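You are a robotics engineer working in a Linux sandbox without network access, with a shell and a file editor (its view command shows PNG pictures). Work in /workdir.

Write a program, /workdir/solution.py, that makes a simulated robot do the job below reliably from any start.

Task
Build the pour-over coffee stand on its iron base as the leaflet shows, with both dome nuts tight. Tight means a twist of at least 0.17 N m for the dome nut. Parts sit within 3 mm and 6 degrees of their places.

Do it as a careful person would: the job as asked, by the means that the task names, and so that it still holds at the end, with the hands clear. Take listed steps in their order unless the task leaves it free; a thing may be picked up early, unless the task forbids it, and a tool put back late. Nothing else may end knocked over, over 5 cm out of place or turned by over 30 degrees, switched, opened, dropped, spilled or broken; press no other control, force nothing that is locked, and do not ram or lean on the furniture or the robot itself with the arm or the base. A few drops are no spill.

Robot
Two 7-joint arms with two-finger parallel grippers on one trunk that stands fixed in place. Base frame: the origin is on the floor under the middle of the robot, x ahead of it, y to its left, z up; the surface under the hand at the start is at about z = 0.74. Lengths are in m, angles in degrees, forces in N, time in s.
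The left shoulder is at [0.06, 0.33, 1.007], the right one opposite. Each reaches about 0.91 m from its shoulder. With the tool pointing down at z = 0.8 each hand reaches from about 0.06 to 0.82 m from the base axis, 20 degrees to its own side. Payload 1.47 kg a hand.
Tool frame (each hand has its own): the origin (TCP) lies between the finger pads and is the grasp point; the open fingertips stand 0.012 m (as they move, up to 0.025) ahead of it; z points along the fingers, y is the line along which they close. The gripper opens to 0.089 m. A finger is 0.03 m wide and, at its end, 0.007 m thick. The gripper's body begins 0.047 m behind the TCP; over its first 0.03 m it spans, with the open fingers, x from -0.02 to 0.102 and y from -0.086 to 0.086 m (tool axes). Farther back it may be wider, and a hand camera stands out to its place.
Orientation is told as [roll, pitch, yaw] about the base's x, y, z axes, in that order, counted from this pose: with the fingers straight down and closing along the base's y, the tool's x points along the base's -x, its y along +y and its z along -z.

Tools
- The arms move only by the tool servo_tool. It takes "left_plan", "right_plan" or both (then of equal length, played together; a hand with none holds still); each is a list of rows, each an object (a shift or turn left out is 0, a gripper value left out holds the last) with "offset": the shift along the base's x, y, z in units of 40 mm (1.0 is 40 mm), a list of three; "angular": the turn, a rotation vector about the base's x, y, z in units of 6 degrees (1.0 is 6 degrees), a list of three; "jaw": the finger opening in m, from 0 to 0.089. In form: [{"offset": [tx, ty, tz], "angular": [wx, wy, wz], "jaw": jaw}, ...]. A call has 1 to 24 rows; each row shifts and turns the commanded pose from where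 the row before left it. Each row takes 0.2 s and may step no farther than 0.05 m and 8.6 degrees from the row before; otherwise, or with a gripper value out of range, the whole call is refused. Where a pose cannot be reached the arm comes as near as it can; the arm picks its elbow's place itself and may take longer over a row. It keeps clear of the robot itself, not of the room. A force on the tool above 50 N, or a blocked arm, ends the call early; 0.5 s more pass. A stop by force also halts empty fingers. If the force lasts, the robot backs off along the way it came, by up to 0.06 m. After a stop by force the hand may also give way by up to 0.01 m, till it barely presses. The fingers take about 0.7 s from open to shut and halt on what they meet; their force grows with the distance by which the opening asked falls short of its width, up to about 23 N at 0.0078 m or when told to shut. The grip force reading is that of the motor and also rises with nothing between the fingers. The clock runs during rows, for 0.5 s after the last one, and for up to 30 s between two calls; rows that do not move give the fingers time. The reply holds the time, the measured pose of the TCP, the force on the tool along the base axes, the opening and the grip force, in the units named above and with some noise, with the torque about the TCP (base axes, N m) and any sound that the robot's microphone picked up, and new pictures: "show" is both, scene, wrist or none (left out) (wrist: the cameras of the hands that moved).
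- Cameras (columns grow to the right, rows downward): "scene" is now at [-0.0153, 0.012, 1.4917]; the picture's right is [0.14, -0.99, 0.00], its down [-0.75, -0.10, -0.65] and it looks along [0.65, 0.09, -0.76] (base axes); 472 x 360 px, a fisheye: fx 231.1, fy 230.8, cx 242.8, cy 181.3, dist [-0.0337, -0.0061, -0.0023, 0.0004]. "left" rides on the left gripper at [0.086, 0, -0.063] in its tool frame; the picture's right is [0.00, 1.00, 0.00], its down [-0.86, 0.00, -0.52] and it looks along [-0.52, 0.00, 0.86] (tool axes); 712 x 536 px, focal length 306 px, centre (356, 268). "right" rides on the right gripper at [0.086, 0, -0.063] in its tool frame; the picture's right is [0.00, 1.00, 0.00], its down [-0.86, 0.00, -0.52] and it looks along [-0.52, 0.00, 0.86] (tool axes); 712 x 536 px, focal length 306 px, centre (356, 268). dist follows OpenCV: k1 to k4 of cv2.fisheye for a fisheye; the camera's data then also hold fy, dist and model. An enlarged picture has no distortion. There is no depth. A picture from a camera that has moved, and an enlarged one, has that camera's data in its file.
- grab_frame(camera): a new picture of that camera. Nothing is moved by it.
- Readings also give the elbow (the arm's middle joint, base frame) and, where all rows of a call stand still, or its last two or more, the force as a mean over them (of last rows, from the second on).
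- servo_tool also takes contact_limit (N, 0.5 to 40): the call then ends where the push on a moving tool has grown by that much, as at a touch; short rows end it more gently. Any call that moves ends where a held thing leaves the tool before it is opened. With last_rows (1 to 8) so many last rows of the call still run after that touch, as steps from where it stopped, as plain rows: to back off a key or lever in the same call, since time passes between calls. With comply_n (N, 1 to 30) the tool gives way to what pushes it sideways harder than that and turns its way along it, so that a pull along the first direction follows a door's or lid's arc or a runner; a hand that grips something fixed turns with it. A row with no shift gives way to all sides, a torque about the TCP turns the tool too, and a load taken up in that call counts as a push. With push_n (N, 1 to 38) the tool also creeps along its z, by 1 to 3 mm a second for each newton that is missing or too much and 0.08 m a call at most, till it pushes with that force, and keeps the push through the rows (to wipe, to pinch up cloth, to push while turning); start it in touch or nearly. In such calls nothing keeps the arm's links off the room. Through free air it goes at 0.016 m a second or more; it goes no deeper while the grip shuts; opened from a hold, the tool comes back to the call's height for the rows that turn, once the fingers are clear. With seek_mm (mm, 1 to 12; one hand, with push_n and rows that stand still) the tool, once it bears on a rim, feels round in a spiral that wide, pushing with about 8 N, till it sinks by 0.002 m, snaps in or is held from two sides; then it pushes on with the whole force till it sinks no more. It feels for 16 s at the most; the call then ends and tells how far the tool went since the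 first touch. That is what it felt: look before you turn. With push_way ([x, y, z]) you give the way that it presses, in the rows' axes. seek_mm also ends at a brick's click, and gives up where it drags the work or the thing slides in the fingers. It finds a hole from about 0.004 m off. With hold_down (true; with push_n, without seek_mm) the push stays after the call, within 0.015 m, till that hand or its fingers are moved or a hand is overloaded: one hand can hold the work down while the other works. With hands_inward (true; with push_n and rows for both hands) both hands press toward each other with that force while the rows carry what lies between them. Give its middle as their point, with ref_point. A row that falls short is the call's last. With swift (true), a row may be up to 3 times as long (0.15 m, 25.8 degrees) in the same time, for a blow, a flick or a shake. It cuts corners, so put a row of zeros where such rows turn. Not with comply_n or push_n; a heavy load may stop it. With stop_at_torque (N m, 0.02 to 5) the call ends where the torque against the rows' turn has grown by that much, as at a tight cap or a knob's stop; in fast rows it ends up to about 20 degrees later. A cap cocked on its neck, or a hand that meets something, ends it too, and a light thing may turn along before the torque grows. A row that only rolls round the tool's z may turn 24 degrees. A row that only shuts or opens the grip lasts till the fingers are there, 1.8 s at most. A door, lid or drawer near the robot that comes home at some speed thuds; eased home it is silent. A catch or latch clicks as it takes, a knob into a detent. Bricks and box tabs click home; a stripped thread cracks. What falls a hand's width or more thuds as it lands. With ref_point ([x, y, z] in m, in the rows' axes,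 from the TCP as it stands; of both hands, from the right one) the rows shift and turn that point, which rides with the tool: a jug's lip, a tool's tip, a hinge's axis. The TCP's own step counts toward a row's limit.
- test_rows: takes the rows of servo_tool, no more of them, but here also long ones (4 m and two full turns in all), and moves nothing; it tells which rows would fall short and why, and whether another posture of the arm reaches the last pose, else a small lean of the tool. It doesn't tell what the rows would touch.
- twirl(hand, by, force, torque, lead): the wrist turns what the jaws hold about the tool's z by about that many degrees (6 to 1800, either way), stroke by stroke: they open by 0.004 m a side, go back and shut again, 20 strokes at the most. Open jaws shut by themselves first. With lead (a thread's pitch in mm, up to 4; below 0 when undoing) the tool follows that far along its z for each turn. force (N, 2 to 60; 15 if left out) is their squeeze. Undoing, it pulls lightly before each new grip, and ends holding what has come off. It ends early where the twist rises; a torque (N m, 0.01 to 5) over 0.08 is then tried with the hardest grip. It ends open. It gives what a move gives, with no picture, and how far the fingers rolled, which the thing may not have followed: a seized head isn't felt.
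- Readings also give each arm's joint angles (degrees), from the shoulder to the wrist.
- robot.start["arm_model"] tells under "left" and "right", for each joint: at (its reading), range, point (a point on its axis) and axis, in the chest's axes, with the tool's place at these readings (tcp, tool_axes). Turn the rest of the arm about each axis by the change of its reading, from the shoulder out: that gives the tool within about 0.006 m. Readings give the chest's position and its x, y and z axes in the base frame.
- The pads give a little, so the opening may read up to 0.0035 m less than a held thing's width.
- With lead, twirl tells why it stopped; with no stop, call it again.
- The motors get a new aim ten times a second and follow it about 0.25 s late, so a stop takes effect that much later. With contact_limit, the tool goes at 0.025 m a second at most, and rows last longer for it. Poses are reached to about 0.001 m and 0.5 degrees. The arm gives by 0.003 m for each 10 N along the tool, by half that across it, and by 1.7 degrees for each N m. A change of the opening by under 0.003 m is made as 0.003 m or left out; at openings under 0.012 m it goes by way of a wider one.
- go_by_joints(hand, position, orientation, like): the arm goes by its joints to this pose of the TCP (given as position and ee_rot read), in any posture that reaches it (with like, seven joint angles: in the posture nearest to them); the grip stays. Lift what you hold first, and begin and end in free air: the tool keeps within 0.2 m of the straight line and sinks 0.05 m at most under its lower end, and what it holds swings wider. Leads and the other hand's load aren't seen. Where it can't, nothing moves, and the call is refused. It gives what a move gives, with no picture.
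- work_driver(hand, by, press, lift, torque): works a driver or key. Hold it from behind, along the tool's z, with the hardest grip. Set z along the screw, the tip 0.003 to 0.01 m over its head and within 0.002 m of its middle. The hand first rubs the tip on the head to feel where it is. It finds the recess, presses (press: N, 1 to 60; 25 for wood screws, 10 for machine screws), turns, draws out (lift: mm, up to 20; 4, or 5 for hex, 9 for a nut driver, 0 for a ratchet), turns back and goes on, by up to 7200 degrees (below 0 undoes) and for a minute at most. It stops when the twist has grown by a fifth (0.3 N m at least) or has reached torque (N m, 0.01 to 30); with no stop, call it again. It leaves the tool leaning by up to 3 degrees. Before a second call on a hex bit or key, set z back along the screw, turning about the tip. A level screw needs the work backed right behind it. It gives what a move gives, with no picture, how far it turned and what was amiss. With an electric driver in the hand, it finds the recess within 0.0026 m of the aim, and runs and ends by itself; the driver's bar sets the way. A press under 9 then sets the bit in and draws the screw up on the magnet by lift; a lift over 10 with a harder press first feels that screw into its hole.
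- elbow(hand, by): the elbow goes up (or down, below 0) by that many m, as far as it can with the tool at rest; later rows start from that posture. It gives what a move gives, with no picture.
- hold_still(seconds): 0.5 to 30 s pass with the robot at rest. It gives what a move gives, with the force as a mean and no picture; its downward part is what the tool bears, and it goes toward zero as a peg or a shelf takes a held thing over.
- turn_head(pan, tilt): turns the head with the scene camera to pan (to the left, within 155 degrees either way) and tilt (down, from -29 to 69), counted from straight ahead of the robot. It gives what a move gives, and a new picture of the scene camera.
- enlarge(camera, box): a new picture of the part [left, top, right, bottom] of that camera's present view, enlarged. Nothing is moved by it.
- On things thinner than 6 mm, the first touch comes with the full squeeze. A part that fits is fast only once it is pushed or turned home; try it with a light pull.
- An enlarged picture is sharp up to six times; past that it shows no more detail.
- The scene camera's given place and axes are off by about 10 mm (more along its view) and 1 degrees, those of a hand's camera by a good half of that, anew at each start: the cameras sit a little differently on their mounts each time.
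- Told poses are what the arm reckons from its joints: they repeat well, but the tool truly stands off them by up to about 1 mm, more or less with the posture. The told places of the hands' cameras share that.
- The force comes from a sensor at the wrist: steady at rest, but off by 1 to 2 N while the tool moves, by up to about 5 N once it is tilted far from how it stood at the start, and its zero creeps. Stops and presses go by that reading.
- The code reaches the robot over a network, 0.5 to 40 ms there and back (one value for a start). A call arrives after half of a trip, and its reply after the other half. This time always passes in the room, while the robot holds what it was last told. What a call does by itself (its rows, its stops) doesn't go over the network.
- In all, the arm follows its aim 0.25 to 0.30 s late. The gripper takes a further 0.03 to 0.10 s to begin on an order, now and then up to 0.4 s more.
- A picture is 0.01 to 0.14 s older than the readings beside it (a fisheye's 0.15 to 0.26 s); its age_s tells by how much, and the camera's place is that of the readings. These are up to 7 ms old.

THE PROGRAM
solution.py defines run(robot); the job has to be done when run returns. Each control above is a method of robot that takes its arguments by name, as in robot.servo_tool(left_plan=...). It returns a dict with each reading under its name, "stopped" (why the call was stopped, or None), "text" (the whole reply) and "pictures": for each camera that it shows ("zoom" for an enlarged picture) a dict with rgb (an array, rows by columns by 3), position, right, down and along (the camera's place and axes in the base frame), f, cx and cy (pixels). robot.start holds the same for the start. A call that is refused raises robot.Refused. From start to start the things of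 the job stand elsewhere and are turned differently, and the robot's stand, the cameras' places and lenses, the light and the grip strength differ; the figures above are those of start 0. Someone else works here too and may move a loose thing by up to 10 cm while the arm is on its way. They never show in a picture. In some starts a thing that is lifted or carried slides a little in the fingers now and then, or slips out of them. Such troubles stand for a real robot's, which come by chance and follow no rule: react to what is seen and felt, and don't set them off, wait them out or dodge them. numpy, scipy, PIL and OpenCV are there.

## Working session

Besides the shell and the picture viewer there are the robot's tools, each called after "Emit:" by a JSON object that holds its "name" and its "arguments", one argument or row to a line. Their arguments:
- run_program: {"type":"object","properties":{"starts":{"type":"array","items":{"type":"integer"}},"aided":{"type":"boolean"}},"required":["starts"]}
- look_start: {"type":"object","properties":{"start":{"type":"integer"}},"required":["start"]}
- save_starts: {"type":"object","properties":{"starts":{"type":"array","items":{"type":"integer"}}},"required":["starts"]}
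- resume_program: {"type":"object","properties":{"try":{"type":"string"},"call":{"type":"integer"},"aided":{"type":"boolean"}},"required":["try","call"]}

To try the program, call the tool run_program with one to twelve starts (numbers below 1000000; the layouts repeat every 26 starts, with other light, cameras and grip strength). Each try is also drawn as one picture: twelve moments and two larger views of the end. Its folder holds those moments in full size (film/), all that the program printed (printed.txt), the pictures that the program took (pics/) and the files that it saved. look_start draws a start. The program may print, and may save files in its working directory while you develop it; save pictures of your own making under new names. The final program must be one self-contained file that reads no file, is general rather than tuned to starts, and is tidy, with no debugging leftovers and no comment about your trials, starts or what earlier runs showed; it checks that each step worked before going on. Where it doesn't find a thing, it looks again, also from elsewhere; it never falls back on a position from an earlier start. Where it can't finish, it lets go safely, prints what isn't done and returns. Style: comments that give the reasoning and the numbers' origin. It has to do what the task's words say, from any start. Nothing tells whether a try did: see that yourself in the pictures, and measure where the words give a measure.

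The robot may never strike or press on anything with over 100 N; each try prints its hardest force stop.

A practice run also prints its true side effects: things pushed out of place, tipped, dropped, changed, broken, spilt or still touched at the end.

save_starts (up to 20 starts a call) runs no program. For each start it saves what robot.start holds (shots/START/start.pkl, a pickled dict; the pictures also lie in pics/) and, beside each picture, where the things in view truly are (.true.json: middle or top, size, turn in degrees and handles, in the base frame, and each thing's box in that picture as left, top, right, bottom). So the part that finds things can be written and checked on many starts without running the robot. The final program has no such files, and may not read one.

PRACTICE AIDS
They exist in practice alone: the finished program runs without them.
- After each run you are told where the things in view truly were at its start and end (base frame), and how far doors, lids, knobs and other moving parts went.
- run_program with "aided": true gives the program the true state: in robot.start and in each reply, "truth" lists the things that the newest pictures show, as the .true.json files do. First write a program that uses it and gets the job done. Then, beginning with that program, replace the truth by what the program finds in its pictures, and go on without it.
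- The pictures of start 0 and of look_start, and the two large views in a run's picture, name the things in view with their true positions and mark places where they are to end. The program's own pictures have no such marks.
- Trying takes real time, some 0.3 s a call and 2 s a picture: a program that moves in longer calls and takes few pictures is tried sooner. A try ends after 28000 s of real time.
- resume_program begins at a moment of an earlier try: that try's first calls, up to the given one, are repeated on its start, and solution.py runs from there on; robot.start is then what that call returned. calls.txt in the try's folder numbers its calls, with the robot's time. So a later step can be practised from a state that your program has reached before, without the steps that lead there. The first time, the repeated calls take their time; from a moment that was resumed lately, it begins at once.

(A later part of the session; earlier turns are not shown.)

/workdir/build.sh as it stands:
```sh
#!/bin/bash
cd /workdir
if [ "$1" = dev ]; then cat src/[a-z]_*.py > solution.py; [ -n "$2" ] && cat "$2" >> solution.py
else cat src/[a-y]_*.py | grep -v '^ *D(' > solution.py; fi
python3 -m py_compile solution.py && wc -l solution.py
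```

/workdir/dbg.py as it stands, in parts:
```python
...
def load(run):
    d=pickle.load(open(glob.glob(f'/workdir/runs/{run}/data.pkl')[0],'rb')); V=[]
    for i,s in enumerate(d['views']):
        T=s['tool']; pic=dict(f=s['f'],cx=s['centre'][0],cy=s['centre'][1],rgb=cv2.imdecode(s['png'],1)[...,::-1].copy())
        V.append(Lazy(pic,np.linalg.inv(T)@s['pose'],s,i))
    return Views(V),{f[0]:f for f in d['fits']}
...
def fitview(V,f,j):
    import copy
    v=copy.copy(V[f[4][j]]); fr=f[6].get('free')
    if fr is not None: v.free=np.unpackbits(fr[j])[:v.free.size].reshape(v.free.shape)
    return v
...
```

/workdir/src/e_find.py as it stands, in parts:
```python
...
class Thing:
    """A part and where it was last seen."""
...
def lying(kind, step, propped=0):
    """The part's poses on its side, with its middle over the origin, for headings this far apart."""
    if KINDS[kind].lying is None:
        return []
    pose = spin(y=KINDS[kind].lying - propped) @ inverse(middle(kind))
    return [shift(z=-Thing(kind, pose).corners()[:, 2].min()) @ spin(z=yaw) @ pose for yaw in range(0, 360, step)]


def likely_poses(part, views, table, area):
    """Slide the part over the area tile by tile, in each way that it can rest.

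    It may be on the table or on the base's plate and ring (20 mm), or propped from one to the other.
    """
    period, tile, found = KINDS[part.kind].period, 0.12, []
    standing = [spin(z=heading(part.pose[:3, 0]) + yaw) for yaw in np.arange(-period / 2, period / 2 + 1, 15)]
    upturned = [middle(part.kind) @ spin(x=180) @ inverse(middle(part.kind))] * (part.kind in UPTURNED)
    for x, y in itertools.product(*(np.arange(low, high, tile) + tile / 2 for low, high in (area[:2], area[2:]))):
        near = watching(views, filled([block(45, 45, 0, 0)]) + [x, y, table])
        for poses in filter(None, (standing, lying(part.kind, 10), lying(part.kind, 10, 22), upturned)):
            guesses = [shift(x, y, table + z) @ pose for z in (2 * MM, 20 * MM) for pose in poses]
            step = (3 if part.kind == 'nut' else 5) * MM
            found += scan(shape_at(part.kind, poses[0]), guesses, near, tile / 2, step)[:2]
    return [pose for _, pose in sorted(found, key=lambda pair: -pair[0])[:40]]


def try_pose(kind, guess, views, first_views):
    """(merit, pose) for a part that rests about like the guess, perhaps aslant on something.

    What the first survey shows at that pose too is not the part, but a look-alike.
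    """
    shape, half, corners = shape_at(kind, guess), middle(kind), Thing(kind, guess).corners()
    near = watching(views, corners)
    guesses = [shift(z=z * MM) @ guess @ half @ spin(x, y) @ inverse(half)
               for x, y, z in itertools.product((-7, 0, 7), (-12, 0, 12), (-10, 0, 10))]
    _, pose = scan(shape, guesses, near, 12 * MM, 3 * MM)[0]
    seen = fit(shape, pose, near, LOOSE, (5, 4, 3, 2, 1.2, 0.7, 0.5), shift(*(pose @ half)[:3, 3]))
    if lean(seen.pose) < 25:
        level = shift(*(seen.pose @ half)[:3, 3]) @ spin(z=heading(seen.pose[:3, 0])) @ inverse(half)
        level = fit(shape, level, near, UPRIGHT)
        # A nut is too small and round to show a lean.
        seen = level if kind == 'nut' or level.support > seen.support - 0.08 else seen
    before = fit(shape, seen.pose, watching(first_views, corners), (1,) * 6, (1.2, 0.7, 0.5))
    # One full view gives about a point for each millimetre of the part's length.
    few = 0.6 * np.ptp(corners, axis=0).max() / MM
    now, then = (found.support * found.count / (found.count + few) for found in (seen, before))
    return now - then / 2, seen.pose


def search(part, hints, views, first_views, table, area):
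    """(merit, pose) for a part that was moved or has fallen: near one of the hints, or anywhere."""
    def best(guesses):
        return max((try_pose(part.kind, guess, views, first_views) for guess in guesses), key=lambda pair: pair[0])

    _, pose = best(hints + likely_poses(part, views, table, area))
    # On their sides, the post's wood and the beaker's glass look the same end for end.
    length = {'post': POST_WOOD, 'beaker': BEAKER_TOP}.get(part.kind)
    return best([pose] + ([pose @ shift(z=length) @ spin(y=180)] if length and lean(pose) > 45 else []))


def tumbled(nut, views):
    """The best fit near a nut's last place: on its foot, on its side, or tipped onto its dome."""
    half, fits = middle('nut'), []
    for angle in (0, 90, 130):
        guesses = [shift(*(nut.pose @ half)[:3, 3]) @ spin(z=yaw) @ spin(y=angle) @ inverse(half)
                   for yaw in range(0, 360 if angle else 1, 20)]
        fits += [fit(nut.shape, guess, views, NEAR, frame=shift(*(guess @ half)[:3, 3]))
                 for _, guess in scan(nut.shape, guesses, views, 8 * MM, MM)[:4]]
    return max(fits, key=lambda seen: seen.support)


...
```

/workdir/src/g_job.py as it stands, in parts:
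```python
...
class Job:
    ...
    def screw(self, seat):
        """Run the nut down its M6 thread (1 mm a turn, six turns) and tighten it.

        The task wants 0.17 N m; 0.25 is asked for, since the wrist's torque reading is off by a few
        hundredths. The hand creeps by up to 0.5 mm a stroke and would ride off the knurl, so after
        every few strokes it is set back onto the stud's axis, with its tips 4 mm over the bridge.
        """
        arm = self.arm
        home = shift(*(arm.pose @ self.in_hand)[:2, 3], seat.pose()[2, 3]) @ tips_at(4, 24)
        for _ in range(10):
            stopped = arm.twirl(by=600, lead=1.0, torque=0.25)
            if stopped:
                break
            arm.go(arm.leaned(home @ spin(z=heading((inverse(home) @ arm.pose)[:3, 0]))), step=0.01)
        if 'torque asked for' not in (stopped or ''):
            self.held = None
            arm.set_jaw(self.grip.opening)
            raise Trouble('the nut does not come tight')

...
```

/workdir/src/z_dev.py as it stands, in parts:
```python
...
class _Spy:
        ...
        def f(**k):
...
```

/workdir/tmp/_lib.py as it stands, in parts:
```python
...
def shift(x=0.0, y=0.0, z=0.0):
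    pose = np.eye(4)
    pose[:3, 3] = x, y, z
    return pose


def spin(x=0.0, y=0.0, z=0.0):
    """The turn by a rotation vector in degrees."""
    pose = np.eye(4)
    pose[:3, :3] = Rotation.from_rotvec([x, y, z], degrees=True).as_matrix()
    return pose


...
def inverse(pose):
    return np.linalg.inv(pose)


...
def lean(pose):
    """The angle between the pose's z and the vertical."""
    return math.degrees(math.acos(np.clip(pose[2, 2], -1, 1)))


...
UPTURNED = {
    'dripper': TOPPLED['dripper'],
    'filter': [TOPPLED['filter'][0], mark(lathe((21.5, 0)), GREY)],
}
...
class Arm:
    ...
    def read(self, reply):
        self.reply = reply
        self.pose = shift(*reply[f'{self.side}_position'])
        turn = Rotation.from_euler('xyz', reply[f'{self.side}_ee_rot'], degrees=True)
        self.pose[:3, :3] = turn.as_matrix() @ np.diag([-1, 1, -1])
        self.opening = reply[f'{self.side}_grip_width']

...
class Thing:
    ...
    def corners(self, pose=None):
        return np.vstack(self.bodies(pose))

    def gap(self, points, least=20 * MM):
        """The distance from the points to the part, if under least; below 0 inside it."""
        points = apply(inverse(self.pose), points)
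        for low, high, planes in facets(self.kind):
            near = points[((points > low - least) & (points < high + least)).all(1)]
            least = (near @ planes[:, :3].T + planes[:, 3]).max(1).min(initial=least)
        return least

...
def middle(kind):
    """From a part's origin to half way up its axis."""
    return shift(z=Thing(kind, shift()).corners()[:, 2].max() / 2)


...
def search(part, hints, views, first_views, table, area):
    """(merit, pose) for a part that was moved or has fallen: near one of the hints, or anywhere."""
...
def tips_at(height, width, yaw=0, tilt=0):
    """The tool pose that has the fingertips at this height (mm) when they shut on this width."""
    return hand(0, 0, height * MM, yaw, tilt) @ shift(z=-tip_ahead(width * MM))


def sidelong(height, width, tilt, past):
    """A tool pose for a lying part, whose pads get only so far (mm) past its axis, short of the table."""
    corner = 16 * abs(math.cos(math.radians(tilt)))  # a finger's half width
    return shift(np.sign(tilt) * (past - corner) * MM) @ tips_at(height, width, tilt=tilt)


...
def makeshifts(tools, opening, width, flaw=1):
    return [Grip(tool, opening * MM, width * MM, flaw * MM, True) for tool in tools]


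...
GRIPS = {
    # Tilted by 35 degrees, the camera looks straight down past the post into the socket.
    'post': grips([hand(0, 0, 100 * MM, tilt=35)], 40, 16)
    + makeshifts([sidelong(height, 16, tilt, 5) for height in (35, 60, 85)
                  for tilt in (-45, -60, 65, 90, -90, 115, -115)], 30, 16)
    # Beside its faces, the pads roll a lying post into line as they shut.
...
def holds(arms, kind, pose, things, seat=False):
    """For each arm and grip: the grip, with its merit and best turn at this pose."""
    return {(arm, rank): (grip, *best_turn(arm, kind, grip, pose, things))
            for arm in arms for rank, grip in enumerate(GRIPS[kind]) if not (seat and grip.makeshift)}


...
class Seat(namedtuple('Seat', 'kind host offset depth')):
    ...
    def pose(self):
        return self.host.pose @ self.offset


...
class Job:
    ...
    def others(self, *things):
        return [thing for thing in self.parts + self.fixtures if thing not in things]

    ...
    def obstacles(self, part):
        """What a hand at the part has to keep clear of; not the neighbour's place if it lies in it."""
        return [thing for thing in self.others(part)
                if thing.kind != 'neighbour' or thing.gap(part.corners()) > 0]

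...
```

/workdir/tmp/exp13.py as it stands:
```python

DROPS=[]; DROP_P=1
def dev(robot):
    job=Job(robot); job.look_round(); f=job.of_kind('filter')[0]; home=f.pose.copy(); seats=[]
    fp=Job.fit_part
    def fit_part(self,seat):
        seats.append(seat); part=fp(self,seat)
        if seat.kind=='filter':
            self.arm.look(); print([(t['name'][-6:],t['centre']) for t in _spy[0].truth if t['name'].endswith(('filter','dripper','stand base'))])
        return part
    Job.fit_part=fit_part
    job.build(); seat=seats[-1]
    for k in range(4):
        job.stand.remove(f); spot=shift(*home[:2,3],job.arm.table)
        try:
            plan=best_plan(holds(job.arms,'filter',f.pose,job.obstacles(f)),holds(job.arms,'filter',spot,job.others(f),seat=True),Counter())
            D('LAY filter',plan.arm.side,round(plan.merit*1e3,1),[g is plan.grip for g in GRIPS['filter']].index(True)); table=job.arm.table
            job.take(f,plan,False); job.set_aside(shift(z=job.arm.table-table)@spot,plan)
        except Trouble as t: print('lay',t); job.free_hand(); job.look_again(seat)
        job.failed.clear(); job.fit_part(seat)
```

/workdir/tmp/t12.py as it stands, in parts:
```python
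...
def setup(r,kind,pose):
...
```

View /workdir/tmp/a.png

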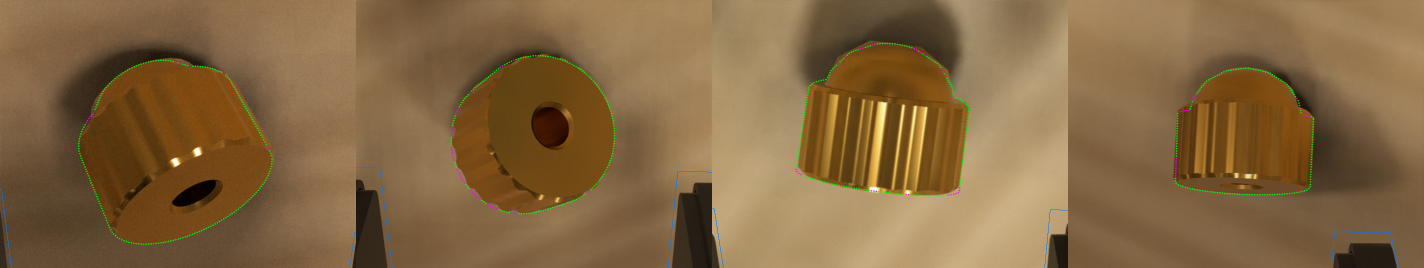

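```bash
cd /workdir && python3 - <<'EOF'
def sub(p,a,b):
    s=open(p).read(); assert s.count(a)==1,(p,a,s.count(a)); open(p,'w').write(s.replace(a,b))
sub('src/e_find.py','for angle in (0, 90, 130):','for angle in (0, 90, 110, 130, 150):')
sub('src/e_find.py','range(0, 360 if angle else 1, 20)','range(0, 360 if angle else 1, 15)')
EOF
cat > tmp/t20.py <<'EOF'
import sys; sys.path.insert(0,'/workdir')
from dbg import *
from lib import *
import time
out=[]
for run in sorted(glob.glob('runs/019*/data.pkl')+glob.glob('runs/02*/data.pkl')+glob.glob('runs/03*/data.pkl')):
    run=run.split('/')[1]; lines=[l for l in open(f'runs/{run}/log.txt') if 'locate/see nut' in l]
    if not lines: continue
    V,F=load(run)
    for line in lines:
        n=int(line.split('#')[1].split()[0]); f=F[n]; views=[fitview(V,f,j) for j in range(len(f[4]))]
        if f[3][2,3]>0.8: continue
        s=tumbled(Thing('nut',f[3]),views); th=float(line.split('sup ')[1][:4])
        if abs(lean(s.pose)-lean(f[3]))>5 and th>0.3: out.append((round(s.support-th,2),run,n,th,round(lean(f[3])),round(lean(s.pose))))
        else: out.append(None)
print(len(out)); [print(o) for o in sorted(filter(None,out))]
EOF
python3 tmp/t20.py
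```

```text
86
(0.13, '034_start4', 297, 0.76, 117, 110)
(0.39, '034_start1', 879, 0.58, 0, 150)
```

```bash
cd /workdir && cat > tmp/t22.py <<'EOF'
import sys; sys.path.insert(0,'/workdir/tmp'); import t12
from t12 import *
rng=np.random.default_rng(0); h=L.middle('nut')
extra=L.makeshifts([h@L.spin(x=r)@L.inverse(h)@L.sidelong(10.5,21,90,10.5) for r in(90,-90)],36,21)
n0=len(L.GRIPS['nut']); L.GRIPS['nut']+=extra; R=[]
for r in (1,4,5,6,8,11):
    job,part,seat=setup(r,'nut',L.shift()); things=job.others(part); k=0
    while k<12:
        xy=seat.pose()[:2,3]+rng.normal(0,0.07,2); ln=rng.choice([90,90,120])
        T=L.spin(z=rng.uniform(0,360))@L.spin(y=ln)@L.inverse(h); T=L.shift(*xy,0.74-L.Thing('nut',T).corners()[:,2].min())@T
        if min(t.gap(L.Thing('nut',T).corners()) for t in things if t.kind!='neighbour')<0: continue
        k+=1; part.pose=T; H=L.holds(job.arms,'nut',T,job.obstacles(part))
        a=max(v[1] for (arm,rank),v in H.items() if rank<n0); b=max(v[1] for v in H.values())
        part.pose=L.shift(*xy,.74); c=max(v[1] for v in L.holds(job.arms,'nut',part.pose,job.obstacles(part)).values())
        R.append((a,b,c))
R=np.array(R)*1e3
for th in(0,-5,-14): print(th,(R>th).mean(0).round(2))
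EOF
python3 tmp/t22.py
```

```text
0 [0.5  0.53 0.69]
-5 [0.78 0.81 0.88]
-14 [0.99 0.99 1.  ]
```

```bash
cd /workdir; (grep -v '^Job.screw = ' tmp/drop.py | sed '/^_ins=Job.inspect/,/^Job.inspect=_in2/d'; sed 's/range(4)/range(3)/' tmp/exp13.py) > tmp/x.py; ./build.sh dev tmp/x.py
```

```text
1746 solution.py
```

Emit:
{"name": "run_program", "arguments": {
  "starts": [2,5,6,10],
  "aided": true
}}

```text
start 2: the program ran to its end; ended at 1100 s after 538 calls; force stops 0; side effects: none; picture: runs/035_start2/film.png
truly, at the start (base frame, m): iron stand base middle [0.67, 0.042, 0.759], turned -88.0 degrees; walnut post middle [0.773, 0.021, 0.814], turned -95.0 degrees; walnut post middle [0.768, -0.039, 0.814], turned -95.0 degrees; glass beaker middle [0.402, 0.164, 0.786], turned -125.0 degrees; brass bridge middle [0.505, 0.039, 0.758], turned -92.0 degrees; teal dripper middle [0.508, -0.164, 0.773], turned 64.0 degrees; mesh filter middle [0.692, -0.145, 0.772], turned -97.0 degrees; dome nut middle [0.565, 0.223, 0.75], turned 71.0 degrees; dome nut middle [0.676, 0.2, 0.75], turned -177.0 degrees; crank grip middle [0.565, -0.288, 0.758], turned -90.0 degrees; bridge rest middle [0.505, 0.039, 0.747], turned -92.0 degrees; crank nut middle [0.645, -0.278, 0.749], turned -90.0 degrees; mill crank middle [0.565, -0.391, 0.751], turned -90.0 degrees; crank spacer middle [0.645, -0.335, 0.744], turned -90.0 degrees; spoked bearing ring middle [0.725, -0.298, 0.75], turned -90.0 degrees; grind setting ring middle [0.645, -0.4, 0.75], turned -90.0 degrees
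truly, at the end (base frame, m): iron stand base middle [0.67, 0.042, 0.759], turned -88.0 degrees; walnut post middle [0.673, -0.034, 0.82], turned -90.0 degrees; walnut post middle [0.668, 0.118, 0.82], turned -91.0 degrees; glass beaker middle [0.669, 0.042, 0.8], turned -155.0 degrees; brass bridge middle [0.67, 0.042, 0.87], turned -88.0 degrees; teal dripper middle [0.669, 0.042, 0.895], turned 97.0 degrees; mesh filter middle [0.669, 0.041, 0.91], turned 158.0 degrees; dome nut middle [0.673, -0.034, 0.884], turned 22.0 degrees; dome nut middle [0.668, 0.118, 0.884], turned -155.0 degrees; bridge rest middle [0.505, 0.039, 0.747], turned -92.0 degrees; brown carton back bottom flap middle [0.436, 0.67, 0.751], turned to 0.0 degrees (shut 90.0, open 0.0); brown carton right bottom flap middle [0.44, 0.64, 0.744], turned to -0.0 degrees (shut 90.0, open 0.0); post holder middle [0.771, -0.009, 0.756], turned -95.0 degrees; brown carton back wall middle [0.525, 0.67, 0.751], turned to 178.0 degrees (shut 90.0, open 0.0); brown carton right wall middle [0.525, 0.64, 0.744], turned to 2.0 degrees (shut 90.0, open 0.0); brown carton front bottom flap middle [0.436, 0.81, 0.742], turned to 0.0 degrees (shut 90.0, open 0.0)
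truly, parts that move: brown carton back bottom flap turns from 90 (shut) to 0 (open) degrees: 0 at the start, 0 to 0 on the way, 0 at the end; brown carton right bottom flap turns from 90 (shut) to 0 (open) degrees: -0 at the start, -0 to -0 on the way, -0 at the end; brown carton back wall turns from 90 (shut) to 0 (open) degrees: 178 at the start, 178 to 178 on the way, 178 at the end; brown carton right wall turns from 90 (shut) to 0 (open) degrees: 2 at the start, 2 to 2 on the way, 2 at the end; brown carton front bottom flap turns from 90 (shut) to 0 (open) degrees: 0 at the start, 0 to 0 on the way, 0 at the end; brown carton left bottom flap turns from 90 (shut) to 0 (open) degrees: 0 at the start, 0 to 0 on the way, 0 at the end; brown carton back top flap turns from 90 (shut) to 0 (open) degrees: 0 at the start, 0 to 0 on the way, 0 at the end; brown carton left wall turns from 90 (shut) to 0 (open) degrees: 2 at the start, 2 to 2 on the way, 2 at the end
[('d base', [0.67, 0.042, 0.759]), ('ripper', [0.67, 0.042, 0.895]), ('filter', [0.67, 0.042, 0.91])]
Fitting the filter: a part slipped out of the right hand.
[('d base', [0.67, 0.042, 0.759]), ('ripper', [0.67, 0.041, 0.895]), ('filter', [0.672, 0.04, 0.91])]
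lay the filter is not between the fingers
[('d base', [0.67, 0.042, 0.759]), ('ripper', [0.67, 0.041, 0.895]), ('filter', [0.67, 0.041, 0.91])]
[('d base', [0.67, 0.042, 0.759]), ('ripper', [0.669, 0.042, 0.895]), ('filter', [0.669, 0.041, 0.91])]

start 5: the program ran to its end; ended at 1057 s after 605 calls; force stops 0; side effects: none; picture: runs/035_start5/film.png
truly, at the start (base frame, m): iron stand base middle [0.664, -0.065, 0.759], turned -87.0 degrees; walnut post middle [0.766, 0.08, 0.814], turned -92.0 degrees; walnut post middle [0.764, 0.02, 0.814], turned -92.0 degrees; glass beaker middle [0.597, 0.092, 0.786], turned -122.0 degrees; brass bridge middle [0.546, -0.056, 0.758], turned -85.0 degrees; teal dripper middle [0.452, -0.23, 0.773], turned -58.0 degrees; mesh filter middle [0.619, -0.272, 0.772], turned 93.0 degrees; dome nut middle [0.411, 0.019, 0.75], turned 74.0 degrees; dome nut middle [0.503, 0.128, 0.75], turned -67.0 degrees; bridge rest middle [0.546, -0.056, 0.747], turned -85.0 degrees; crank grip middle [0.565, -0.388, 0.758], turned -90.0 degrees; crank nut middle [0.645, -0.378, 0.749], turned -90.0 degrees; crank spacer middle [0.645, -0.435, 0.744], turned -90.0 degrees; mill crank middle [0.565, -0.491, 0.751], turned -90.0 degrees; spoked bearing ring middle [0.725, -0.398, 0.75], turned -90.0 degrees
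truly, at the end (base frame, m): iron stand base middle [0.664, -0.065, 0.759], turned -87.0 degrees; walnut post middle [0.668, -0.141, 0.82], turned -89.0 degrees; walnut post middle [0.66, 0.011, 0.82], turned -87.0 degrees; glass beaker middle [0.665, -0.065, 0.8], turned -72.0 degrees; brass bridge middle [0.664, -0.065, 0.87], turned -88.0 degrees; teal dripper middle [0.452, -0.23, 0.773], turned -58.0 degrees; mesh filter middle [0.619, -0.272, 0.772], turned 93.0 degrees; dome nut middle [0.668, -0.141, 0.884], turned 25.0 degrees; dome nut middle [0.581, 0.074, 0.75], turned -74.0 degrees; bridge rest middle [0.546, -0.056, 0.747], turned -85.0 degrees; brown carton back bottom flap middle [0.436, 0.57, 0.751], turned to 0.0 degrees (shut 90.0, open 0.0); brown carton right bottom flap middle [0.44, 0.54, 0.744], turned to -0.0 degrees (shut 90.0, open 0.0); brown carton front bottom flap middle [0.436, 0.71, 0.742], turned to 0.0 degrees (shut 90.0, open 0.0); brown carton left bottom flap middle [0.44, 0.74, 0.748], turned to 0.0 degrees (shut 90.0, open 0.0); crank grip middle [0.565, -0.388, 0.758], turned -90.0 degrees; brown carton back wall middle [0.525, 0.57, 0.751], turned to 178.0 degrees (shut 90.0, open 0.0)
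truly, parts that move: brown carton right top flap turns from 90 (shut) to 0 (open) degrees: -0 at the start, -0 to -0 on the way, -0 at the end; brown carton back top flap turns from 90 (shut) to 0 (open) degrees: 0 at the start, 0 to 0 on the way, 0 at the end; brown carton right wall turns from 90 (shut) to 0 (open) degrees: 2 at the start, 2 to 2 on the way, 2 at the end; brown carton back bottom flap turns from 90 (shut) to 0 (open) degrees: 0 at the start, 0 to 0 on the way, 0 at the end; brown carton right bottom flap turns from 90 (shut) to 0 (open) degrees: -0 at the start, -0 to -0 on the way, -0 at the end; brown carton front bottom flap turns from 90 (shut) to 0 (open) degrees: 0 at the start, 0 to 0 on the way, 0 at the end; brown carton left bottom flap turns from 90 (shut) to 0 (open) degrees: 0 at the start, 0 to 0 on the way, 0 at the end; brown carton back wall turns from 90 (shut) to 0 (open) degrees: 178 at the start, 178 to 178 on the way, 178 at the end
Fitting the nut: the nut is not where it was.
Fitting the nut: a part slipped out of the left hand.
Fitting the nut: no hand can get at the nut and its place.
Fitting the nut: no hand can get at the nut and its place.
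Fitting the nut: no hand can get at the nut and its place.
Fitting the nut: no hand can get at the nut and its place.
Fitting the nut: no hand can get at the nut and its place.
Fitting the nut: no hand can get at the nut and its place.
Fitting the nut: no hand can get at the nut and its place.
Fitting the nut: no hand can get at the nut and its place.
Fitting the nut: no hand can get at the nut and its place.
CRASH                                   ~~~^^^^^^^^^^^
  File "solution.py", line 1562, in fit_part
    raise Trouble(f'the {seat.kind} could not be fitted')
<run_path>.Trouble: the nut could not be fitted

start 6: the program ran to its end; ended at 1259 s after 605 calls; force stops 0; side effects: none; picture: runs/035_start6/film.png
truly, at the start (base frame, m): iron stand base middle [0.665, -0.004, 0.759], turned -84.0 degrees; walnut post middle [0.773, 0.049, 0.814], turned -83.0 degrees; walnut post middle [0.78, -0.011, 0.814], turned -83.0 degrees; glass beaker middle [0.351, 0.043, 0.786], turned 45.0 degrees; brass bridge middle [0.521, -0.012, 0.758], turned -92.0 degrees; teal dripper middle [0.58, -0.193, 0.773], turned 4.0 degrees; mesh filter middle [0.714, -0.225, 0.772], turned -97.0 degrees; dome nut middle [0.714, 0.141, 0.75], turned 79.0 degrees; dome nut middle [0.549, 0.162, 0.75], turned 114.0 degrees; bridge rest middle [0.521, -0.012, 0.747], turned -92.0 degrees; red tape gun middle [0.569, 0.404, 0.769], turned 10.0 degrees; crank grip middle [0.565, -0.338, 0.758], turned -90.0 degrees; crank nut middle [0.645, -0.328, 0.749], turned -90.0 degrees; mill crank middle [0.565, -0.441, 0.751], turned -90.0 degrees; crank spacer middle [0.645, -0.385, 0.744], turned -90.0 degrees
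truly, at the end (base frame, m): iron stand base middle [0.665, -0.004, 0.759], turned -84.0 degrees; walnut post middle [0.673, -0.079, 0.82], turned 5.0 degrees; walnut post middle [0.656, 0.072, 0.82], turned -86.0 degrees; glass beaker middle [0.664, -0.004, 0.8], turned 58.0 degrees; brass bridge middle [0.665, -0.004, 0.87], turned -83.0 degrees; teal dripper middle [0.665, -0.004, 0.895], turned 41.0 degrees; mesh filter middle [0.667, -0.003, 0.91], turned -27.0 degrees; dome nut middle [0.656, 0.072, 0.884], turned 48.0 degrees; dome nut middle [0.673, -0.079, 0.884], turned 69.0 degrees; bridge rest middle [0.521, -0.012, 0.747], turned -92.0 degrees; brown carton back bottom flap middle [0.436, 0.62, 0.751], turned to 0.0 degrees (shut 90.0, open 0.0); brown carton right bottom flap middle [0.44, 0.59, 0.744], turned to -0.0 degrees (shut 90.0, open 0.0); post holder middle [0.777, 0.02, 0.756], turned -83.0 degrees; brown carton front bottom flap middle [0.436, 0.76, 0.742], turned to 0.0 degrees (shut 90.0, open 0.0); brown carton back wall middle [0.525, 0.62, 0.751], turned to 178.0 degrees (shut 90.0, open 0.0); brown carton left bottom flap middle [0.44, 0.79, 0.748], turned to 0.0 degrees (shut 90.0, open 0.0)
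truly, parts that move: brown carton back bottom flap turns from 90 (shut) to 0 (open) degrees: 0 at the start, 0 to 0 on the way, 0 at the end; brown carton right bottom flap turns from 90 (shut) to 0 (open) degrees: -0 at the start, -0 to -0 on the way, -0 at the end; brown carton front bottom flap turns from 90 (shut) to 0 (open) degrees: 0 at the start, 0 to 0 on the way, 0 at the end; brown carton back wall turns from 90 (shut) to 0 (open) degrees: 178 at the start, 178 to 178 on the way, 178 at the end; brown carton left bottom flap turns from 90 (shut) to 0 (open) degrees: 0 at the start, 0 to 0 on the way, 0 at the end; brown carton right wall turns from 90 (shut) to 0 (open) degrees: 2 at the start, 2 to 2 on the way, 2 at the end; brown carton left wall turns from 90 (shut) to 0 (open) degrees: 2 at the start, 2 to 2 on the way, 2 at the end; brown carton back top flap turns from 90 (shut) to 0 (open) degrees: 0 at the start, 0 to 0 on the way, 0 at the end
Fitting the beaker: the beaker is not where it was.
[('d base', [0.665, -0.004, 0.759]), ('ripper', [0.664, -0.004, 0.895]), ('filter', [0.664, -0.003, 0.91])]
lay a part slipped out of the right hand
[('d base', [0.665, -0.004, 0.759]), ('ripper', [0.664, -0.004, 0.895]), ('filter', [0.665, -0.004, 0.91])]
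[('d base', [0.665, -0.004, 0.759]), ('ripper', [0.665, -0.004, 0.895]), ('filter', [0.665, -0.004, 0.91])]
lay a part slipped out of the right hand
[('d base', [0.665, -0.004, 0.759]), ('ripper', [0.665, -0.004, 0.895]), ('filter', [0.667, -0.003, 0.91])]

start 10: the program ran to its end; ended at 1020 s after 468 calls; force stops 0; side effects: none; picture: runs/035_start10/film.png
truly, at the start (base frame, m): iron stand base middle [0.66, 0.015, 0.759], turned -90.0 degrees; walnut post middle [0.758, 0.128, 0.814], turned -92.0 degrees; walnut post middle [0.756, 0.068, 0.814], turned -92.0 degrees; glass beaker middle [0.727, 0.248, 0.786], turned 79.0 degrees; brass bridge middle [0.519, 0.035, 0.758], turned -84.0 degrees; teal dripper middle [0.524, -0.198, 0.773], turned 175.0 degrees; mesh filter middle [0.749, -0.171, 0.772], turned -87.0 degrees; dome nut middle [0.583, 0.177, 0.75], turned -176.0 degrees; dome nut middle [0.69, 0.167, 0.75], turned 18.0 degrees; crank grip middle [0.565, -0.288, 0.758], turned -90.0 degrees; bridge rest middle [0.519, 0.035, 0.747], turned -84.0 degrees; crank nut middle [0.645, -0.278, 0.749], turned -90.0 degrees; mill crank middle [0.565, -0.391, 0.751], turned -90.0 degrees; crank spacer middle [0.645, -0.335, 0.744], turned -90.0 degrees; grind setting ring middle [0.645, -0.4, 0.75], turned -90.0 degrees; spoked bearing ring middle [0.725, -0.298, 0.75], turned -90.0 degrees
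truly, at the end (base frame, m): iron stand base middle [0.66, 0.015, 0.759], turned -90.0 degrees; walnut post middle [0.66, -0.061, 0.82], turned -2.0 degrees; walnut post middle [0.66, 0.091, 0.82], turned -92.0 degrees; glass beaker middle [0.661, 0.015, 0.8], turned 19.0 degrees; brass bridge middle [0.66, 0.016, 0.87], turned -90.0 degrees; teal dripper middle [0.659, 0.015, 0.895], turned -167.0 degrees; mesh filter middle [0.66, 0.015, 0.91], turned 108.0 degrees; dome nut middle [0.66, -0.061, 0.884], turned 111.0 degrees; dome nut middle [0.66, 0.091, 0.884], turned 54.0 degrees; bridge rest middle [0.519, 0.035, 0.747], turned -84.0 degrees; brown carton back bottom flap middle [0.436, 0.67, 0.751], turned to 0.0 degrees (shut 90.0, open 0.0); post holder middle [0.757, 0.098, 0.756], turned -92.0 degrees; brown carton back wall middle [0.525, 0.67, 0.751], turned to 178.0 degrees (shut 90.0, open 0.0); brown carton front bottom flap middle [0.436, 0.81, 0.742], turned to 0.0 degrees (shut 90.0, open 0.0); brown carton left bottom flap middle [0.44, 0.84, 0.748], turned to 0.0 degrees (shut 90.0, open 0.0); leaflet middle [0.92, 0.057, 0.873], turned -89.0 degrees
truly, parts that move: brown carton back bottom flap turns from 90 (shut) to 0 (open) degrees: 0 at the start, 0 to 0 on the way, 0 at the end; brown carton right bottom flap turns from 90 (shut) to 0 (open) degrees: -0 at the start, -0 to -0 on the way, -0 at the end; brown carton back wall turns from 90 (shut) to 0 (open) degrees: 178 at the start, 178 to 178 on the way, 178 at the end; brown carton right wall turns from 90 (shut) to 0 (open) degrees: 2 at the start, 2 to 2 on the way, 2 at the end; brown carton front bottom flap turns from 90 (shut) to 0 (open) degrees: 0 at the start, 0 to 0 on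 the way, 0 at the end; brown carton left bottom flap turns from 90 (shut) to 0 (open) degrees: 0 at the start, 0 to 0 on the way, 0 at the end; brown carton right top flap turns from 90 (shut) to 0 (open) degrees: -0 at the start, -0 to -0 on the way, -0 at the end; brown carton back top flap turns from 90 (shut) to 0 (open) degrees: 0 at the start, 0 to 0 on the way, 0 at the end
[('d base', [0.66, 0.015, 0.759]), ('ripper', [0.66, 0.015, 0.895]), ('filter', [0.661, 0.016, 0.91])]
[('d base', [0.66, 0.015, 0.759]), ('ripper', [0.66, 0.016, 0.895]), ('filter', [0.661, 0.015, 0.91])]
[('d base', [0.66, 0.015, 0.759]), ('ripper', [0.66, 0.015, 0.895]), ('filter', [0.66, 0.014, 0.91])]
[('d base', [0.66, 0.015, 0.759]), ('ripper', [0.659, 0.015, 0.895]), ('filter', [0.66, 0.015, 0.91])]
```

```bash
cd /workdir && rm -rf runs/035*/pics; grep -h "^PLAN\|TROUBLE\|^FOUND\|^TRUE\|^HOLD\|TUMBLED" runs/035_start5/log.txt | sed -n '5,22p' | cut -c1-170; grep -B14 -m1 "^PLAN nut.* -[0-9][0-9]" runs/035_start5/log.txt | cut -c1-170; cat > tw.sh <<'EOF'
#!/bin/bash
for f in /workdir/runs/$1/log.txt; do python3 - $f <<'PY'
import sys,re
L=open(sys.argv[1]).read().split('\n'); 
p=lambda s:[float(x) for x in re.search(r'\[([-0-9., ]+)\] F',s).group(1).split(',')]
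for i,l in enumerate(L):
    if l.startswith('  left') and i+1<len(L) and "twirl<screw" in L[i+1]:
        z0=p(L[i-1]); out=[]; j=i+1
        while '<screw' in L[j]:
            q=p(L[j]); m=re.search(r'rolled: ([0-9]+)',L[j]); out.append('%s(%.1f %.1f %.1f)'%(m.group(1) if m else '>',q[0]-z0[0],q[1]-z0[1],q[2]-z0[2])); j+=1
        print(sys.argv[1].split('/')[3],L[i+1].split()[2],'togo',l.split()[3],' '.join(out),'TIGHT' if 'torque asked' in L[j-1] else 'NO')
PY
done
EOF
chmod +x tw.sh; ./tw.sh '035*'
```

```text
PLAN nut right 10.5 grip 0 45 105 (411.0 19.2 740.4) yaw 0.4 lean 0.0 
  TUMBLED 0.0 (415.0 24.2 740.2) yaw 0.0 lean 0.0
TROUBLE the nut is not where it was
FOUND nut (413.8 100.0 741.7) yaw 45.5 lean 0.0 0.89 was (411.0 19.2 740.4) yaw 45.4 lean 0.0
TRUE [([0.413, 0.1, 0.75], [0.74, 0.761]), ([0.503, 0.128, 0.75], [0.74, 0.761])]
PLAN nut right 10.5 grip 0 0 105 (413.8 100.0 741.7) yaw 45.5 lean 0.0 
  TUMBLED 0.93 (414.7 100.2 742.0) yaw -1.8 lean 0.0
PLAN nut left 9.5 grip 0 330 30 (502.9 127.8 741.1) yaw -0.6 lean 0.0 
  TUMBLED 0.88 (502.8 127.8 741.5) yaw 1.2 lean 0.0
TROUBLE a part slipped out of the left hand
FOUND nut (589.3 75.6 746.4) yaw 24.1 lean 97.2 0.71 was (502.7 128.0 741.0) yaw -28.6 lean 0.0
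TRUE [([0.668, -0.141, 0.884], [0.874, 0.895]), ([0.581, 0.074, 0.75], [0.74, 0.761])]
PLAN nut left -1099.9 grip 4 0 0 (589.3 75.6 746.4) yaw 24.1 lean 97.2 relay (559.5 133.0 752.1) yaw 0.0 lean 90.0
TROUBLE no hand can get at the nut and its place
TRUE [([0.668, -0.141, 0.884], [0.874, 0.895]), ([0.581, 0.074, 0.75], [0.74, 0.761])]
PLAN nut left -1099.9 grip 4 0 0 (589.3 74.9 746.8) yaw 20.5 lean 97.2 relay (559.5 133.0 752.3) yaw 0.0 lean 90.0
TROUBLE no hand can get at the nut and its place
TRUE [([0.668, -0.141, 0.884], [0.874, 0.895]), ([0.581, 0.074, 0.75], [0.74, 0.761])]
  fit#313 <genexpr>/try_pose nut v[12, 11, 4, 9, 8] sup 0.56 n 157 moved [-0.1 -0.2 -0.1] (845.0 -174.3 786.3) yaw 15.3 lean 103.3
  fit#314 <genexpr>/try_pose nut v[70, 75, 72, 71] sup 0.48 n 102 moved [-0.7  0.  -0.7] (541.1 337.6 768.6) yaw -138.4 lean 52.7
  fit#315 <genexpr>/try_pose nut v[1, 6, 3, 0, 2] sup 0.37 n 153 moved [0.2 0.1 0.1] (541.3 337.7 768.7) yaw -138.4 lean 52.7
  fit#316 <genexpr>/try_pose nut v[70, 75, 72, 71] sup 0.52 n 110 moved [-1.9  3.4 -6.5] (538.9 338.5 773.4) yaw -100.5 lean 79.5
  fit#317 <genexpr>/try_pose nut v[1, 6, 3, 0, 2] sup 0.49 n 154 moved [ 0.3 -0.  -0. ] (539.2 338.5 773.4) yaw -100.5 lean 79.5
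  fit#318 <genexpr>/try_pose nut v[70, 75, 72, 71] sup 0.51 n 109 moved [-1.   2.8 -5.5] (539.3 338.0 774.4) yaw -93.1 lean 78.8
  fit#319 <genexpr>/try_pose nut v[1, 6, 3, 0, 2] sup 0.45 n 157 moved [ 0.1 -0.1 -0.1] (539.4 337.9 774.3) yaw -93.1 lean 78.9
  fit#320 <genexpr>/try_pose nut v[] sup 0.00 n 0 moved [0. 0. 0.] (648.3 -4.2 750.2) yaw -27.9 lean 13.9
  fit#321 <genexpr>/try_pose nut v[] sup 0.00 n 0 moved [0. 0. 0.] (647.0 -2.0 749.9) yaw -27.9 lean 0.0
  fit#322 <genexpr>/try_pose nut v[9, 2, 4, 11, 3] sup 0.12 n 184 moved [-0.1 -0.1  0. ] (646.9 -2.1 749.9) yaw -27.9 lean 0.0
  fit#323 <genexpr>/try_pose nut v[75, 77, 71, 70, 72] sup 0.78 n 158 moved [ 0.  -0.4  1.2] (589.3 75.6 746.4) yaw 24.1 lean 97.2
  fit#324 <genexpr>/try_pose nut v[2, 0, 10, 8] sup 0.00 n 33 moved [0. 0. 0.] (589.3 75.6 746.4) yaw 24.1 lean 97.2
FOUND nut (589.3 75.6 746.4) yaw 24.1 lean 97.2 0.71 was (502.7 128.0 741.0) yaw -28.6 lean 0.0
TRUE [([0.668, -0.141, 0.884], [0.874, 0.895]), ([0.581, 0.074, 0.75], [0.74, 0.761])]
PLAN nut left -1099.9 grip 4 0 0 (589.3 75.6 746.4) yaw 24.1 lean 97.2 relay (559.5 133.0 752.1) yaw 0.0 lean 90.0
035_start10 R togo 7.01 600(-2.0 -0.7 -0.4) >(-0.2 0.2 -6.2) 600(-0.3 0.5 -8.1) >(-0.5 0.4 -6.2) 600(0.1 0.0 -8.0) >(0.2 0.1 -6.1) 397(0.0 0.6 -6.3) TIGHT
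035_start10 L togo 7.25 600(0.9 0.0 -1.9) >(-0.9 -0.1 -5.8) 600(-1.5 0.8 -6.9) >(-0.9 0.0 -5.8) 600(-0.9 -0.5 -7.0) >(-1.0 0.7 -6.2) 392(-1.6 -0.5 -6.9) TIGHT
035_start2 R togo 7.18 600(-0.6 0.2 -0.8) >(-0.2 -0.5 -5.9) 600(0.2 0.3 -7.6) >(0.2 -0.1 -5.7) 600(-0.1 0.7 -6.8) >(0.1 0.6 -6.1) 377(1.0 0.9 -6.8) TIGHT
035_start2 L togo 7.83 600(1.2 0.7 -1.8) >(0.6 -0.5 -6.4) 600(0.7 -0.2 -8.7) >(0.4 0.5 -6.5) 600(0.2 1.0 -8.3) >(0.2 -0.1 -5.9) 397(0.1 -0.6 -7.4) TIGHT
035_start5 R togo 6.23 600(-3.1 0.1 0.7) >(-0.6 0.3 -6.5) 600(-1.0 -1.0 -6.6) >(-0.4 -0.5 -6.8) 600(-1.0 -0.8 -6.4) >(-0.8 0.1 -6.1) 397(-0.5 -0.7 -5.9) TIGHT
035_start6 R togo 7.55 600(1.1 1.0 -1.0) >(-1.1 -0.1 -6.4) 600(0.3 0.7 -7.2) >(0.6 -0.2 -6.1) 600(-0.1 0.3 -7.0) >(0.1 0.2 -6.3) 404(0.1 0.0 -7.3) TIGHT
035_start6 L togo 7.35 600(0.1 -0.2 -0.8) >(0.3 -0.3 -5.8) 600(-0.5 0.4 -7.2) >(1.0 -0.3 -5.8) 600(0.1 0.4 -6.8) >(0.1 0.0 -5.6) 398(-0.4 0.2 -6.8) TIGHT
```

```bash
cd /workdir && python3 - <<'EOF'
def sub(p,a,b):
    s=open(p).read(); assert s.count(a)==1,(p,a,s.count(a)); open(p,'w').write(s.replace(a,b))
e='src/e_find.py'
sub(e,'''    upturned = [middle(part.kind) @ spin(x=180) @ inverse(middle(part.kind))] * (part.kind in UPTURNED)
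''','''    upturned = [middle(part.kind) @ spin(x=180) @ inverse(middle(part.kind))] * (part.kind in UPTURNED)
    ways = [standing] if part.kind == 'nut' else [standing, lying(part.kind, 10), lying(part.kind, 10, 22), upturned]
''')
sub(e,'''filter(None, (standing, lying(part.kind, 10), lying(part.kind, 10, 22), upturned)):''','filter(None, ways):')
sub(e,'''    if lean(seen.pose) < 25:
''','''    # From afar, a nut is too small and round to show a lean; it counts as upright till seen closely.
    if lean(seen.pose) < 25 or kind == 'nut':
''')
sub(e,'''        # A nut is too small and round to show a lean.
''','')
sub(e,'''    return best([pose] + ([pose @ shift(z=length) @ spin(y=180)] if length and lean(pose) > 45 else []))
''','''    merit, pose = best([pose] + ([pose @ shift(z=length) @ spin(y=180)] if length and lean(pose) > 45 else []))
    return merit, shift(z=max(0, table - part.corners(pose)[:, 2].min())) @ pose
''')
sub('src/g_job.py','tips_at(4, 24)','tips_at(5, 24)')
sub('src/g_job.py','with its tips 4 mm over','with its tips 5 mm over')
EOF
for s in 2 6 10; do echo == $s; sed -n '/STEP 8/,$p' runs/035_start$s/log.txt | grep -E "^PLAN|GRIP|  left|SITS|TROUBLE|measure_grip filter|locate/see dripper|release|^[0-9]+ t[0-9]+ . _sv<feel.*touch" | sed -E 's/ T \[[^]]*\]//; s/ q \[.*//; s/fit#[0-9]+ //; s/ v\[[0-9, ]*\]//' | grep -v "_sv<release\|set_aside" | cut -c1-150 | head -34; done
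```

```text
== 2
PLAN filter right 12.3 grip 0 90 75 (692.0 -145.5 739.4) yaw 0.2 lean 0.0 
  put/measure_grip filter sup 0.96 n 190 moved [-0.4 -1.3 -1.1] (671.6 16.8 940.7) yaw 91.8 lean 0.4
  GRIP [-0.8 -0.7  0.9] [ 0.1 -0.3  0. ]
  locate/see dripper sup 0.80 n 329 moved [-0.1  0.1  0. ] (670.2 41.8 860.8) yaw 16.0 lean 0.0
  left True True -0.74 [ 0.42 -0.18]
  SITS filter 0.93 587 (0.6 1.7 0.3) yaw 0.4 lean 0.2
  GRIP [-0.3 -0.7  0.7] [ 0.1 -0.2 -0. ]
PLAN filter right 12.3 grip 0 90 75 (692.8 -145.9 739.1) yaw 0.0 lean 0.0 
TROUBLE a part slipped out of the right hand
PLAN filter right 11.9 grip 1 90 135 (674.2 -144.0 739.6) yaw 87.3 lean 0.0 
  put/measure_grip filter sup 0.27 n 197 moved [-0.1  1.3 -2.9] (648.6 55.6 939.8) yaw 152.3 lean 0.9
  put/measure_grip filter sup 0.72 n 210 moved [-1.5  0.2  0.1] (644.2 59.8 934.4) yaw 153.2 lean 3.1
  put/measure_grip filter sup 0.74 n 214 moved [-0.  -0.9  0.8] (643.9 59.9 934.3) yaw 153.3 lean 3.4
  put/measure_grip filter sup 0.79 n 214 moved [ 1.8 -1.7  0.5] (643.8 60.1 934.3) yaw 153.3 lean 3.6
  GRIP [-0.9  0.3  8.8] [-0.1 -3.6 -0. ]
  locate/see dripper sup 0.87 n 321 moved [ 0.1 -0.2 -0. ] (669.7 42.2 861.0) yaw 17.2 lean 0.0
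  left True True -5.0 [-0.19  0.36]
  SITS filter 0.95 569 (-0.9 1.7 0.6) yaw -0.0 lean 0.1
PLAN filter right 2.1 grip 0 345 75 (672.1 40.9 877.3) yaw 152.8 lean 0.0 
  put/measure_grip filter sup 0.97 n 190 moved [-0.4 -0.5 -1.1] (671.0 17.9 941.3) yaw 91.6 lean 0.3
  GRIP [-0.5 -0.5  0.8] [0.2 0.  0. ]
  locate/see dripper sup 0.81 n 320 moved [-0.1  0.  -0.5] (670.4 40.6 860.6) yaw 18.5 lean 0.0
  left True True -0.24 [ 0.1  -0.01]
  SITS filter 0.94 581 (-0.9 1.2 0.6) yaw 0.3 lean 0.1
  GRIP [-0.8 -0.7  0.9] [ 0.2 -0.3 -0. ]
PLAN filter right 12.3 grip 0 90 75 (693.1 -145.1 739.1) yaw 0.0 lean 0.0 
  put/measure_grip filter sup 0.97 n 192 moved [-0.3 -0.6 -0.9] (672.1 14.9 940.5) yaw 91.5 lean 0.3
  GRIP [-0.5 -0.5  0.7] [ 0.1 -0.1 -0. ]
  locate/see dripper sup 0.79 n 334 moved [-0.1 -0.1  0.3] (670.3 40.5 860.6) yaw 16.8 lean 0.0
  left True True -0.21 [ 1.12 -0.07]
  SITS filter 0.93 584 (-0.8 2.0 0.4) yaw 0.1 lean 0.2
== 6
PLAN filter right 12.6 grip 0 45 0 (713.0 -225.1 739.0) yaw 0.3 lean 0.0 
  put/measure_grip filter sup 0.95 n 184 moved [-0.4 -0.8 -1.4] (660.1 -30.8 940.3) yaw 80.1 lean 0.6
  GRIP [ 0.1 -0.7  1.2] [ 0.1 -0.6  0. ]
  locate/see dripper sup 0.84 n 331 moved [-0.5  0.1  0.5] (663.8 -4.3 860.7) yaw 79.6 lean 0.0
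  left True True -1.27 [-0.13  0.1 ]
  SITS filter 0.93 598 (0.6 1.3 0.2) yaw 0.4 lean 0.2
PLAN filter left 2.2 grip 0 255 300 (665.6 -2.4 877.3) yaw 84.5 lean 0.0 
  put/measure_grip filter sup 0.98 n 194 moved [-0.6  0.2 -0.9] (639.6 -12.6 940.5) yaw 20.3 lean 0.9
  GRIP [ 0.8 -0.5  0.7] [ 0.1 -0.9 -0. ]
  locate/see dripper sup 0.93 n 336 moved [0.5 0.5 0.3] (664.4 -3.3 860.3) yaw 80.7 lean 0.0
  left True True -0.04 [ 0.08 -0.49]
  SITS filter 0.93 583 (-1.2 0.1 0.6) yaw 0.2 lean 0.1
  GRIP [-1.2 -0.3  0.4] [-0.   0.4 -0. ]
PLAN filter right 12.6 grip 0 45 0 (713.4 -223.9 739.0) yaw 0.0 lean 0.0 
  put/measure_grip filter sup 0.95 n 184 moved [-0.4 -0.1 -0.7] (661.2 -27.3 940.9) yaw 80.4 lean 0.6
  GRIP [ 0.5 -0.5  0.5] [ 0.  -0.4  0. ]
  locate/see dripper sup 0.85 n 317 moved [-0.4  0.4  0.5] (664.5 -4.7 860.7) yaw 80.8 lean 0.0
  left True True -0.73 [-0.02  0.88]
  SITS filter 0.92 595 (0.4 0.6 0.5) yaw 0.3 lean 0.2
PLAN filter right 11.3 grip 4 195 135 (725.1 -237.8 758.6) yaw -34.6 lean 69.2 relay (430.0 -186.3 759.0) yaw 90.0 lean 69.5
  GRIP [ 2.5 -0.1 -3.3] [0.1 1.1 0.1]
PLAN filter right 12.1 grip 1 105 75 (431.9 -185.3 759.2) yaw 90.0 lean 69.5 
  put/measure_grip filter sup 0.98 n 195 moved [ 0.5 -0.9 -0. ] (640.8 4.8 940.8) yaw 155.0 lean 0.7
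  GRIP [-0.1  0.4 -0.2] [-0.1  0.6 -0. ]
  locate/see dripper sup 0.92 n 332 moved [-0.   0.   0.7] (664.0 -4.0 860.8) yaw 80.4 lean 0.0
  left True True 5.37 [-0.42 -0.71]
  SITS filter 0.94 588 (-0.6 -1.1 0.7) yaw -0.5 lean 0.3
== 10
PLAN filter right 12.0 grip 1 135 150 (749.5 -171.7 739.5) yaw -0.3 lean 0.0 
  put/measure_grip filter sup 0.89 n 204 moved [-0.   0.4 -2.7] (636.7 22.9 938.9) yaw 164.8 lean 0.3
  GRIP [0.2 0.5 2.6] [-0.1 -0.2  0. ]
  locate/see dripper sup 0.91 n 339 moved [-0.1  0.1  0.5] (659.8 15.4 860.9) yaw 14.3 lean 0.0
  left True True -0.42 [0.9  0.86]
  SITS filter 0.92 573 (0.7 -0.9 0.2) yaw 0.1 lean 0.2
  GRIP [-0.5 -0.6  1.7] [ 0.1 -0.5  0. ]
PLAN filter right 12.0 grip 1 135 150 (750.3 -171.7 739.3) yaw 0.0 lean 0.0 
  put/measure_grip filter sup 0.25 n 213 moved [-2.1  1.3 -1.4] (634.7 22.2 940.6) yaw 165.6 lean 2.3
  put/measure_grip filter sup 0.90 n 220 moved [ 0.8 -1.3  0.8] (635.3 22.8 936.3) yaw 165.4 lean 1.8
  put/measure_grip filter sup 0.91 n 221 moved [ 1.9 -1.6  0.6] (635.2 22.8 936.3) yaw 165.4 lean 1.8
  put/measure_grip filter sup 0.91 n 220 moved [-1.1 -0.5 -0.1] (635.2 22.8 936.3) yaw 165.4 lean 1.8
  GRIP [0.9 0.2 5.8] [-0.3 -1.9 -0. ]
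  locate/see dripper sup 0.88 n 334 moved [-0.2 -0.3  0.3] (659.8 15.5 861.0) yaw 14.3 lean 0.0
  left True True -0.96 [ 0.57 -0.3 ]
  SITS filter 0.92 572 (0.5 0.1 0.3) yaw 0.2 lean 0.1
  GRIP [ 0.8 -0.7  0.4] [ 0.1 -0.6  0. ]
PLAN filter right 12.0 grip 1 135 150 (750.1 -171.0 739.3) yaw 0.0 lean 0.0 
  put/measure_grip filter sup 0.88 n 203 moved [-0.6 -0.2 -0.7] (636.5 21.6 940.6) yaw 164.7 lean 0.4
  GRIP [-0.3  0.4  0.5] [-0.1 -0.1  0. ]
  locate/see dripper sup 0.91 n 340 moved [ 0.1 -0.5  0.4] (659.7 15.5 861.0) yaw 14.5 lean 0.0
  left True True -0.54 [0.84 0.54]
  SITS filter 0.9 573 (1.0 0.9 0.1) yaw -0.1 lean 0.3
  GRIP [-0.7  0.7  0.9] [-0.  -0.5 -0. ]
PLAN filter right 12.0 grip 1 135 150 (749.4 -171.5 739.3) yaw 0.0 lean 0.0 
  put/measure_grip filter sup 0.88 n 202 moved [-1.  -0.4 -0.7] (635.8 20.4 941.2) yaw 164.9 lean 0.3
  GRIP [-0.6  0.7  0.5] [-0.1 -0.2  0. ]
  locate/see dripper sup 0.89 n 339 moved [ 0.5 -0.5  0.4] (659.2 15.2 861.1) yaw 14.9 lean 0.0
  left True True -0.63 [1.08 0.1 ]
  SITS filter 0.91 570 (0.5 0.4 0.1) yaw 0.1 lean 0.2
```

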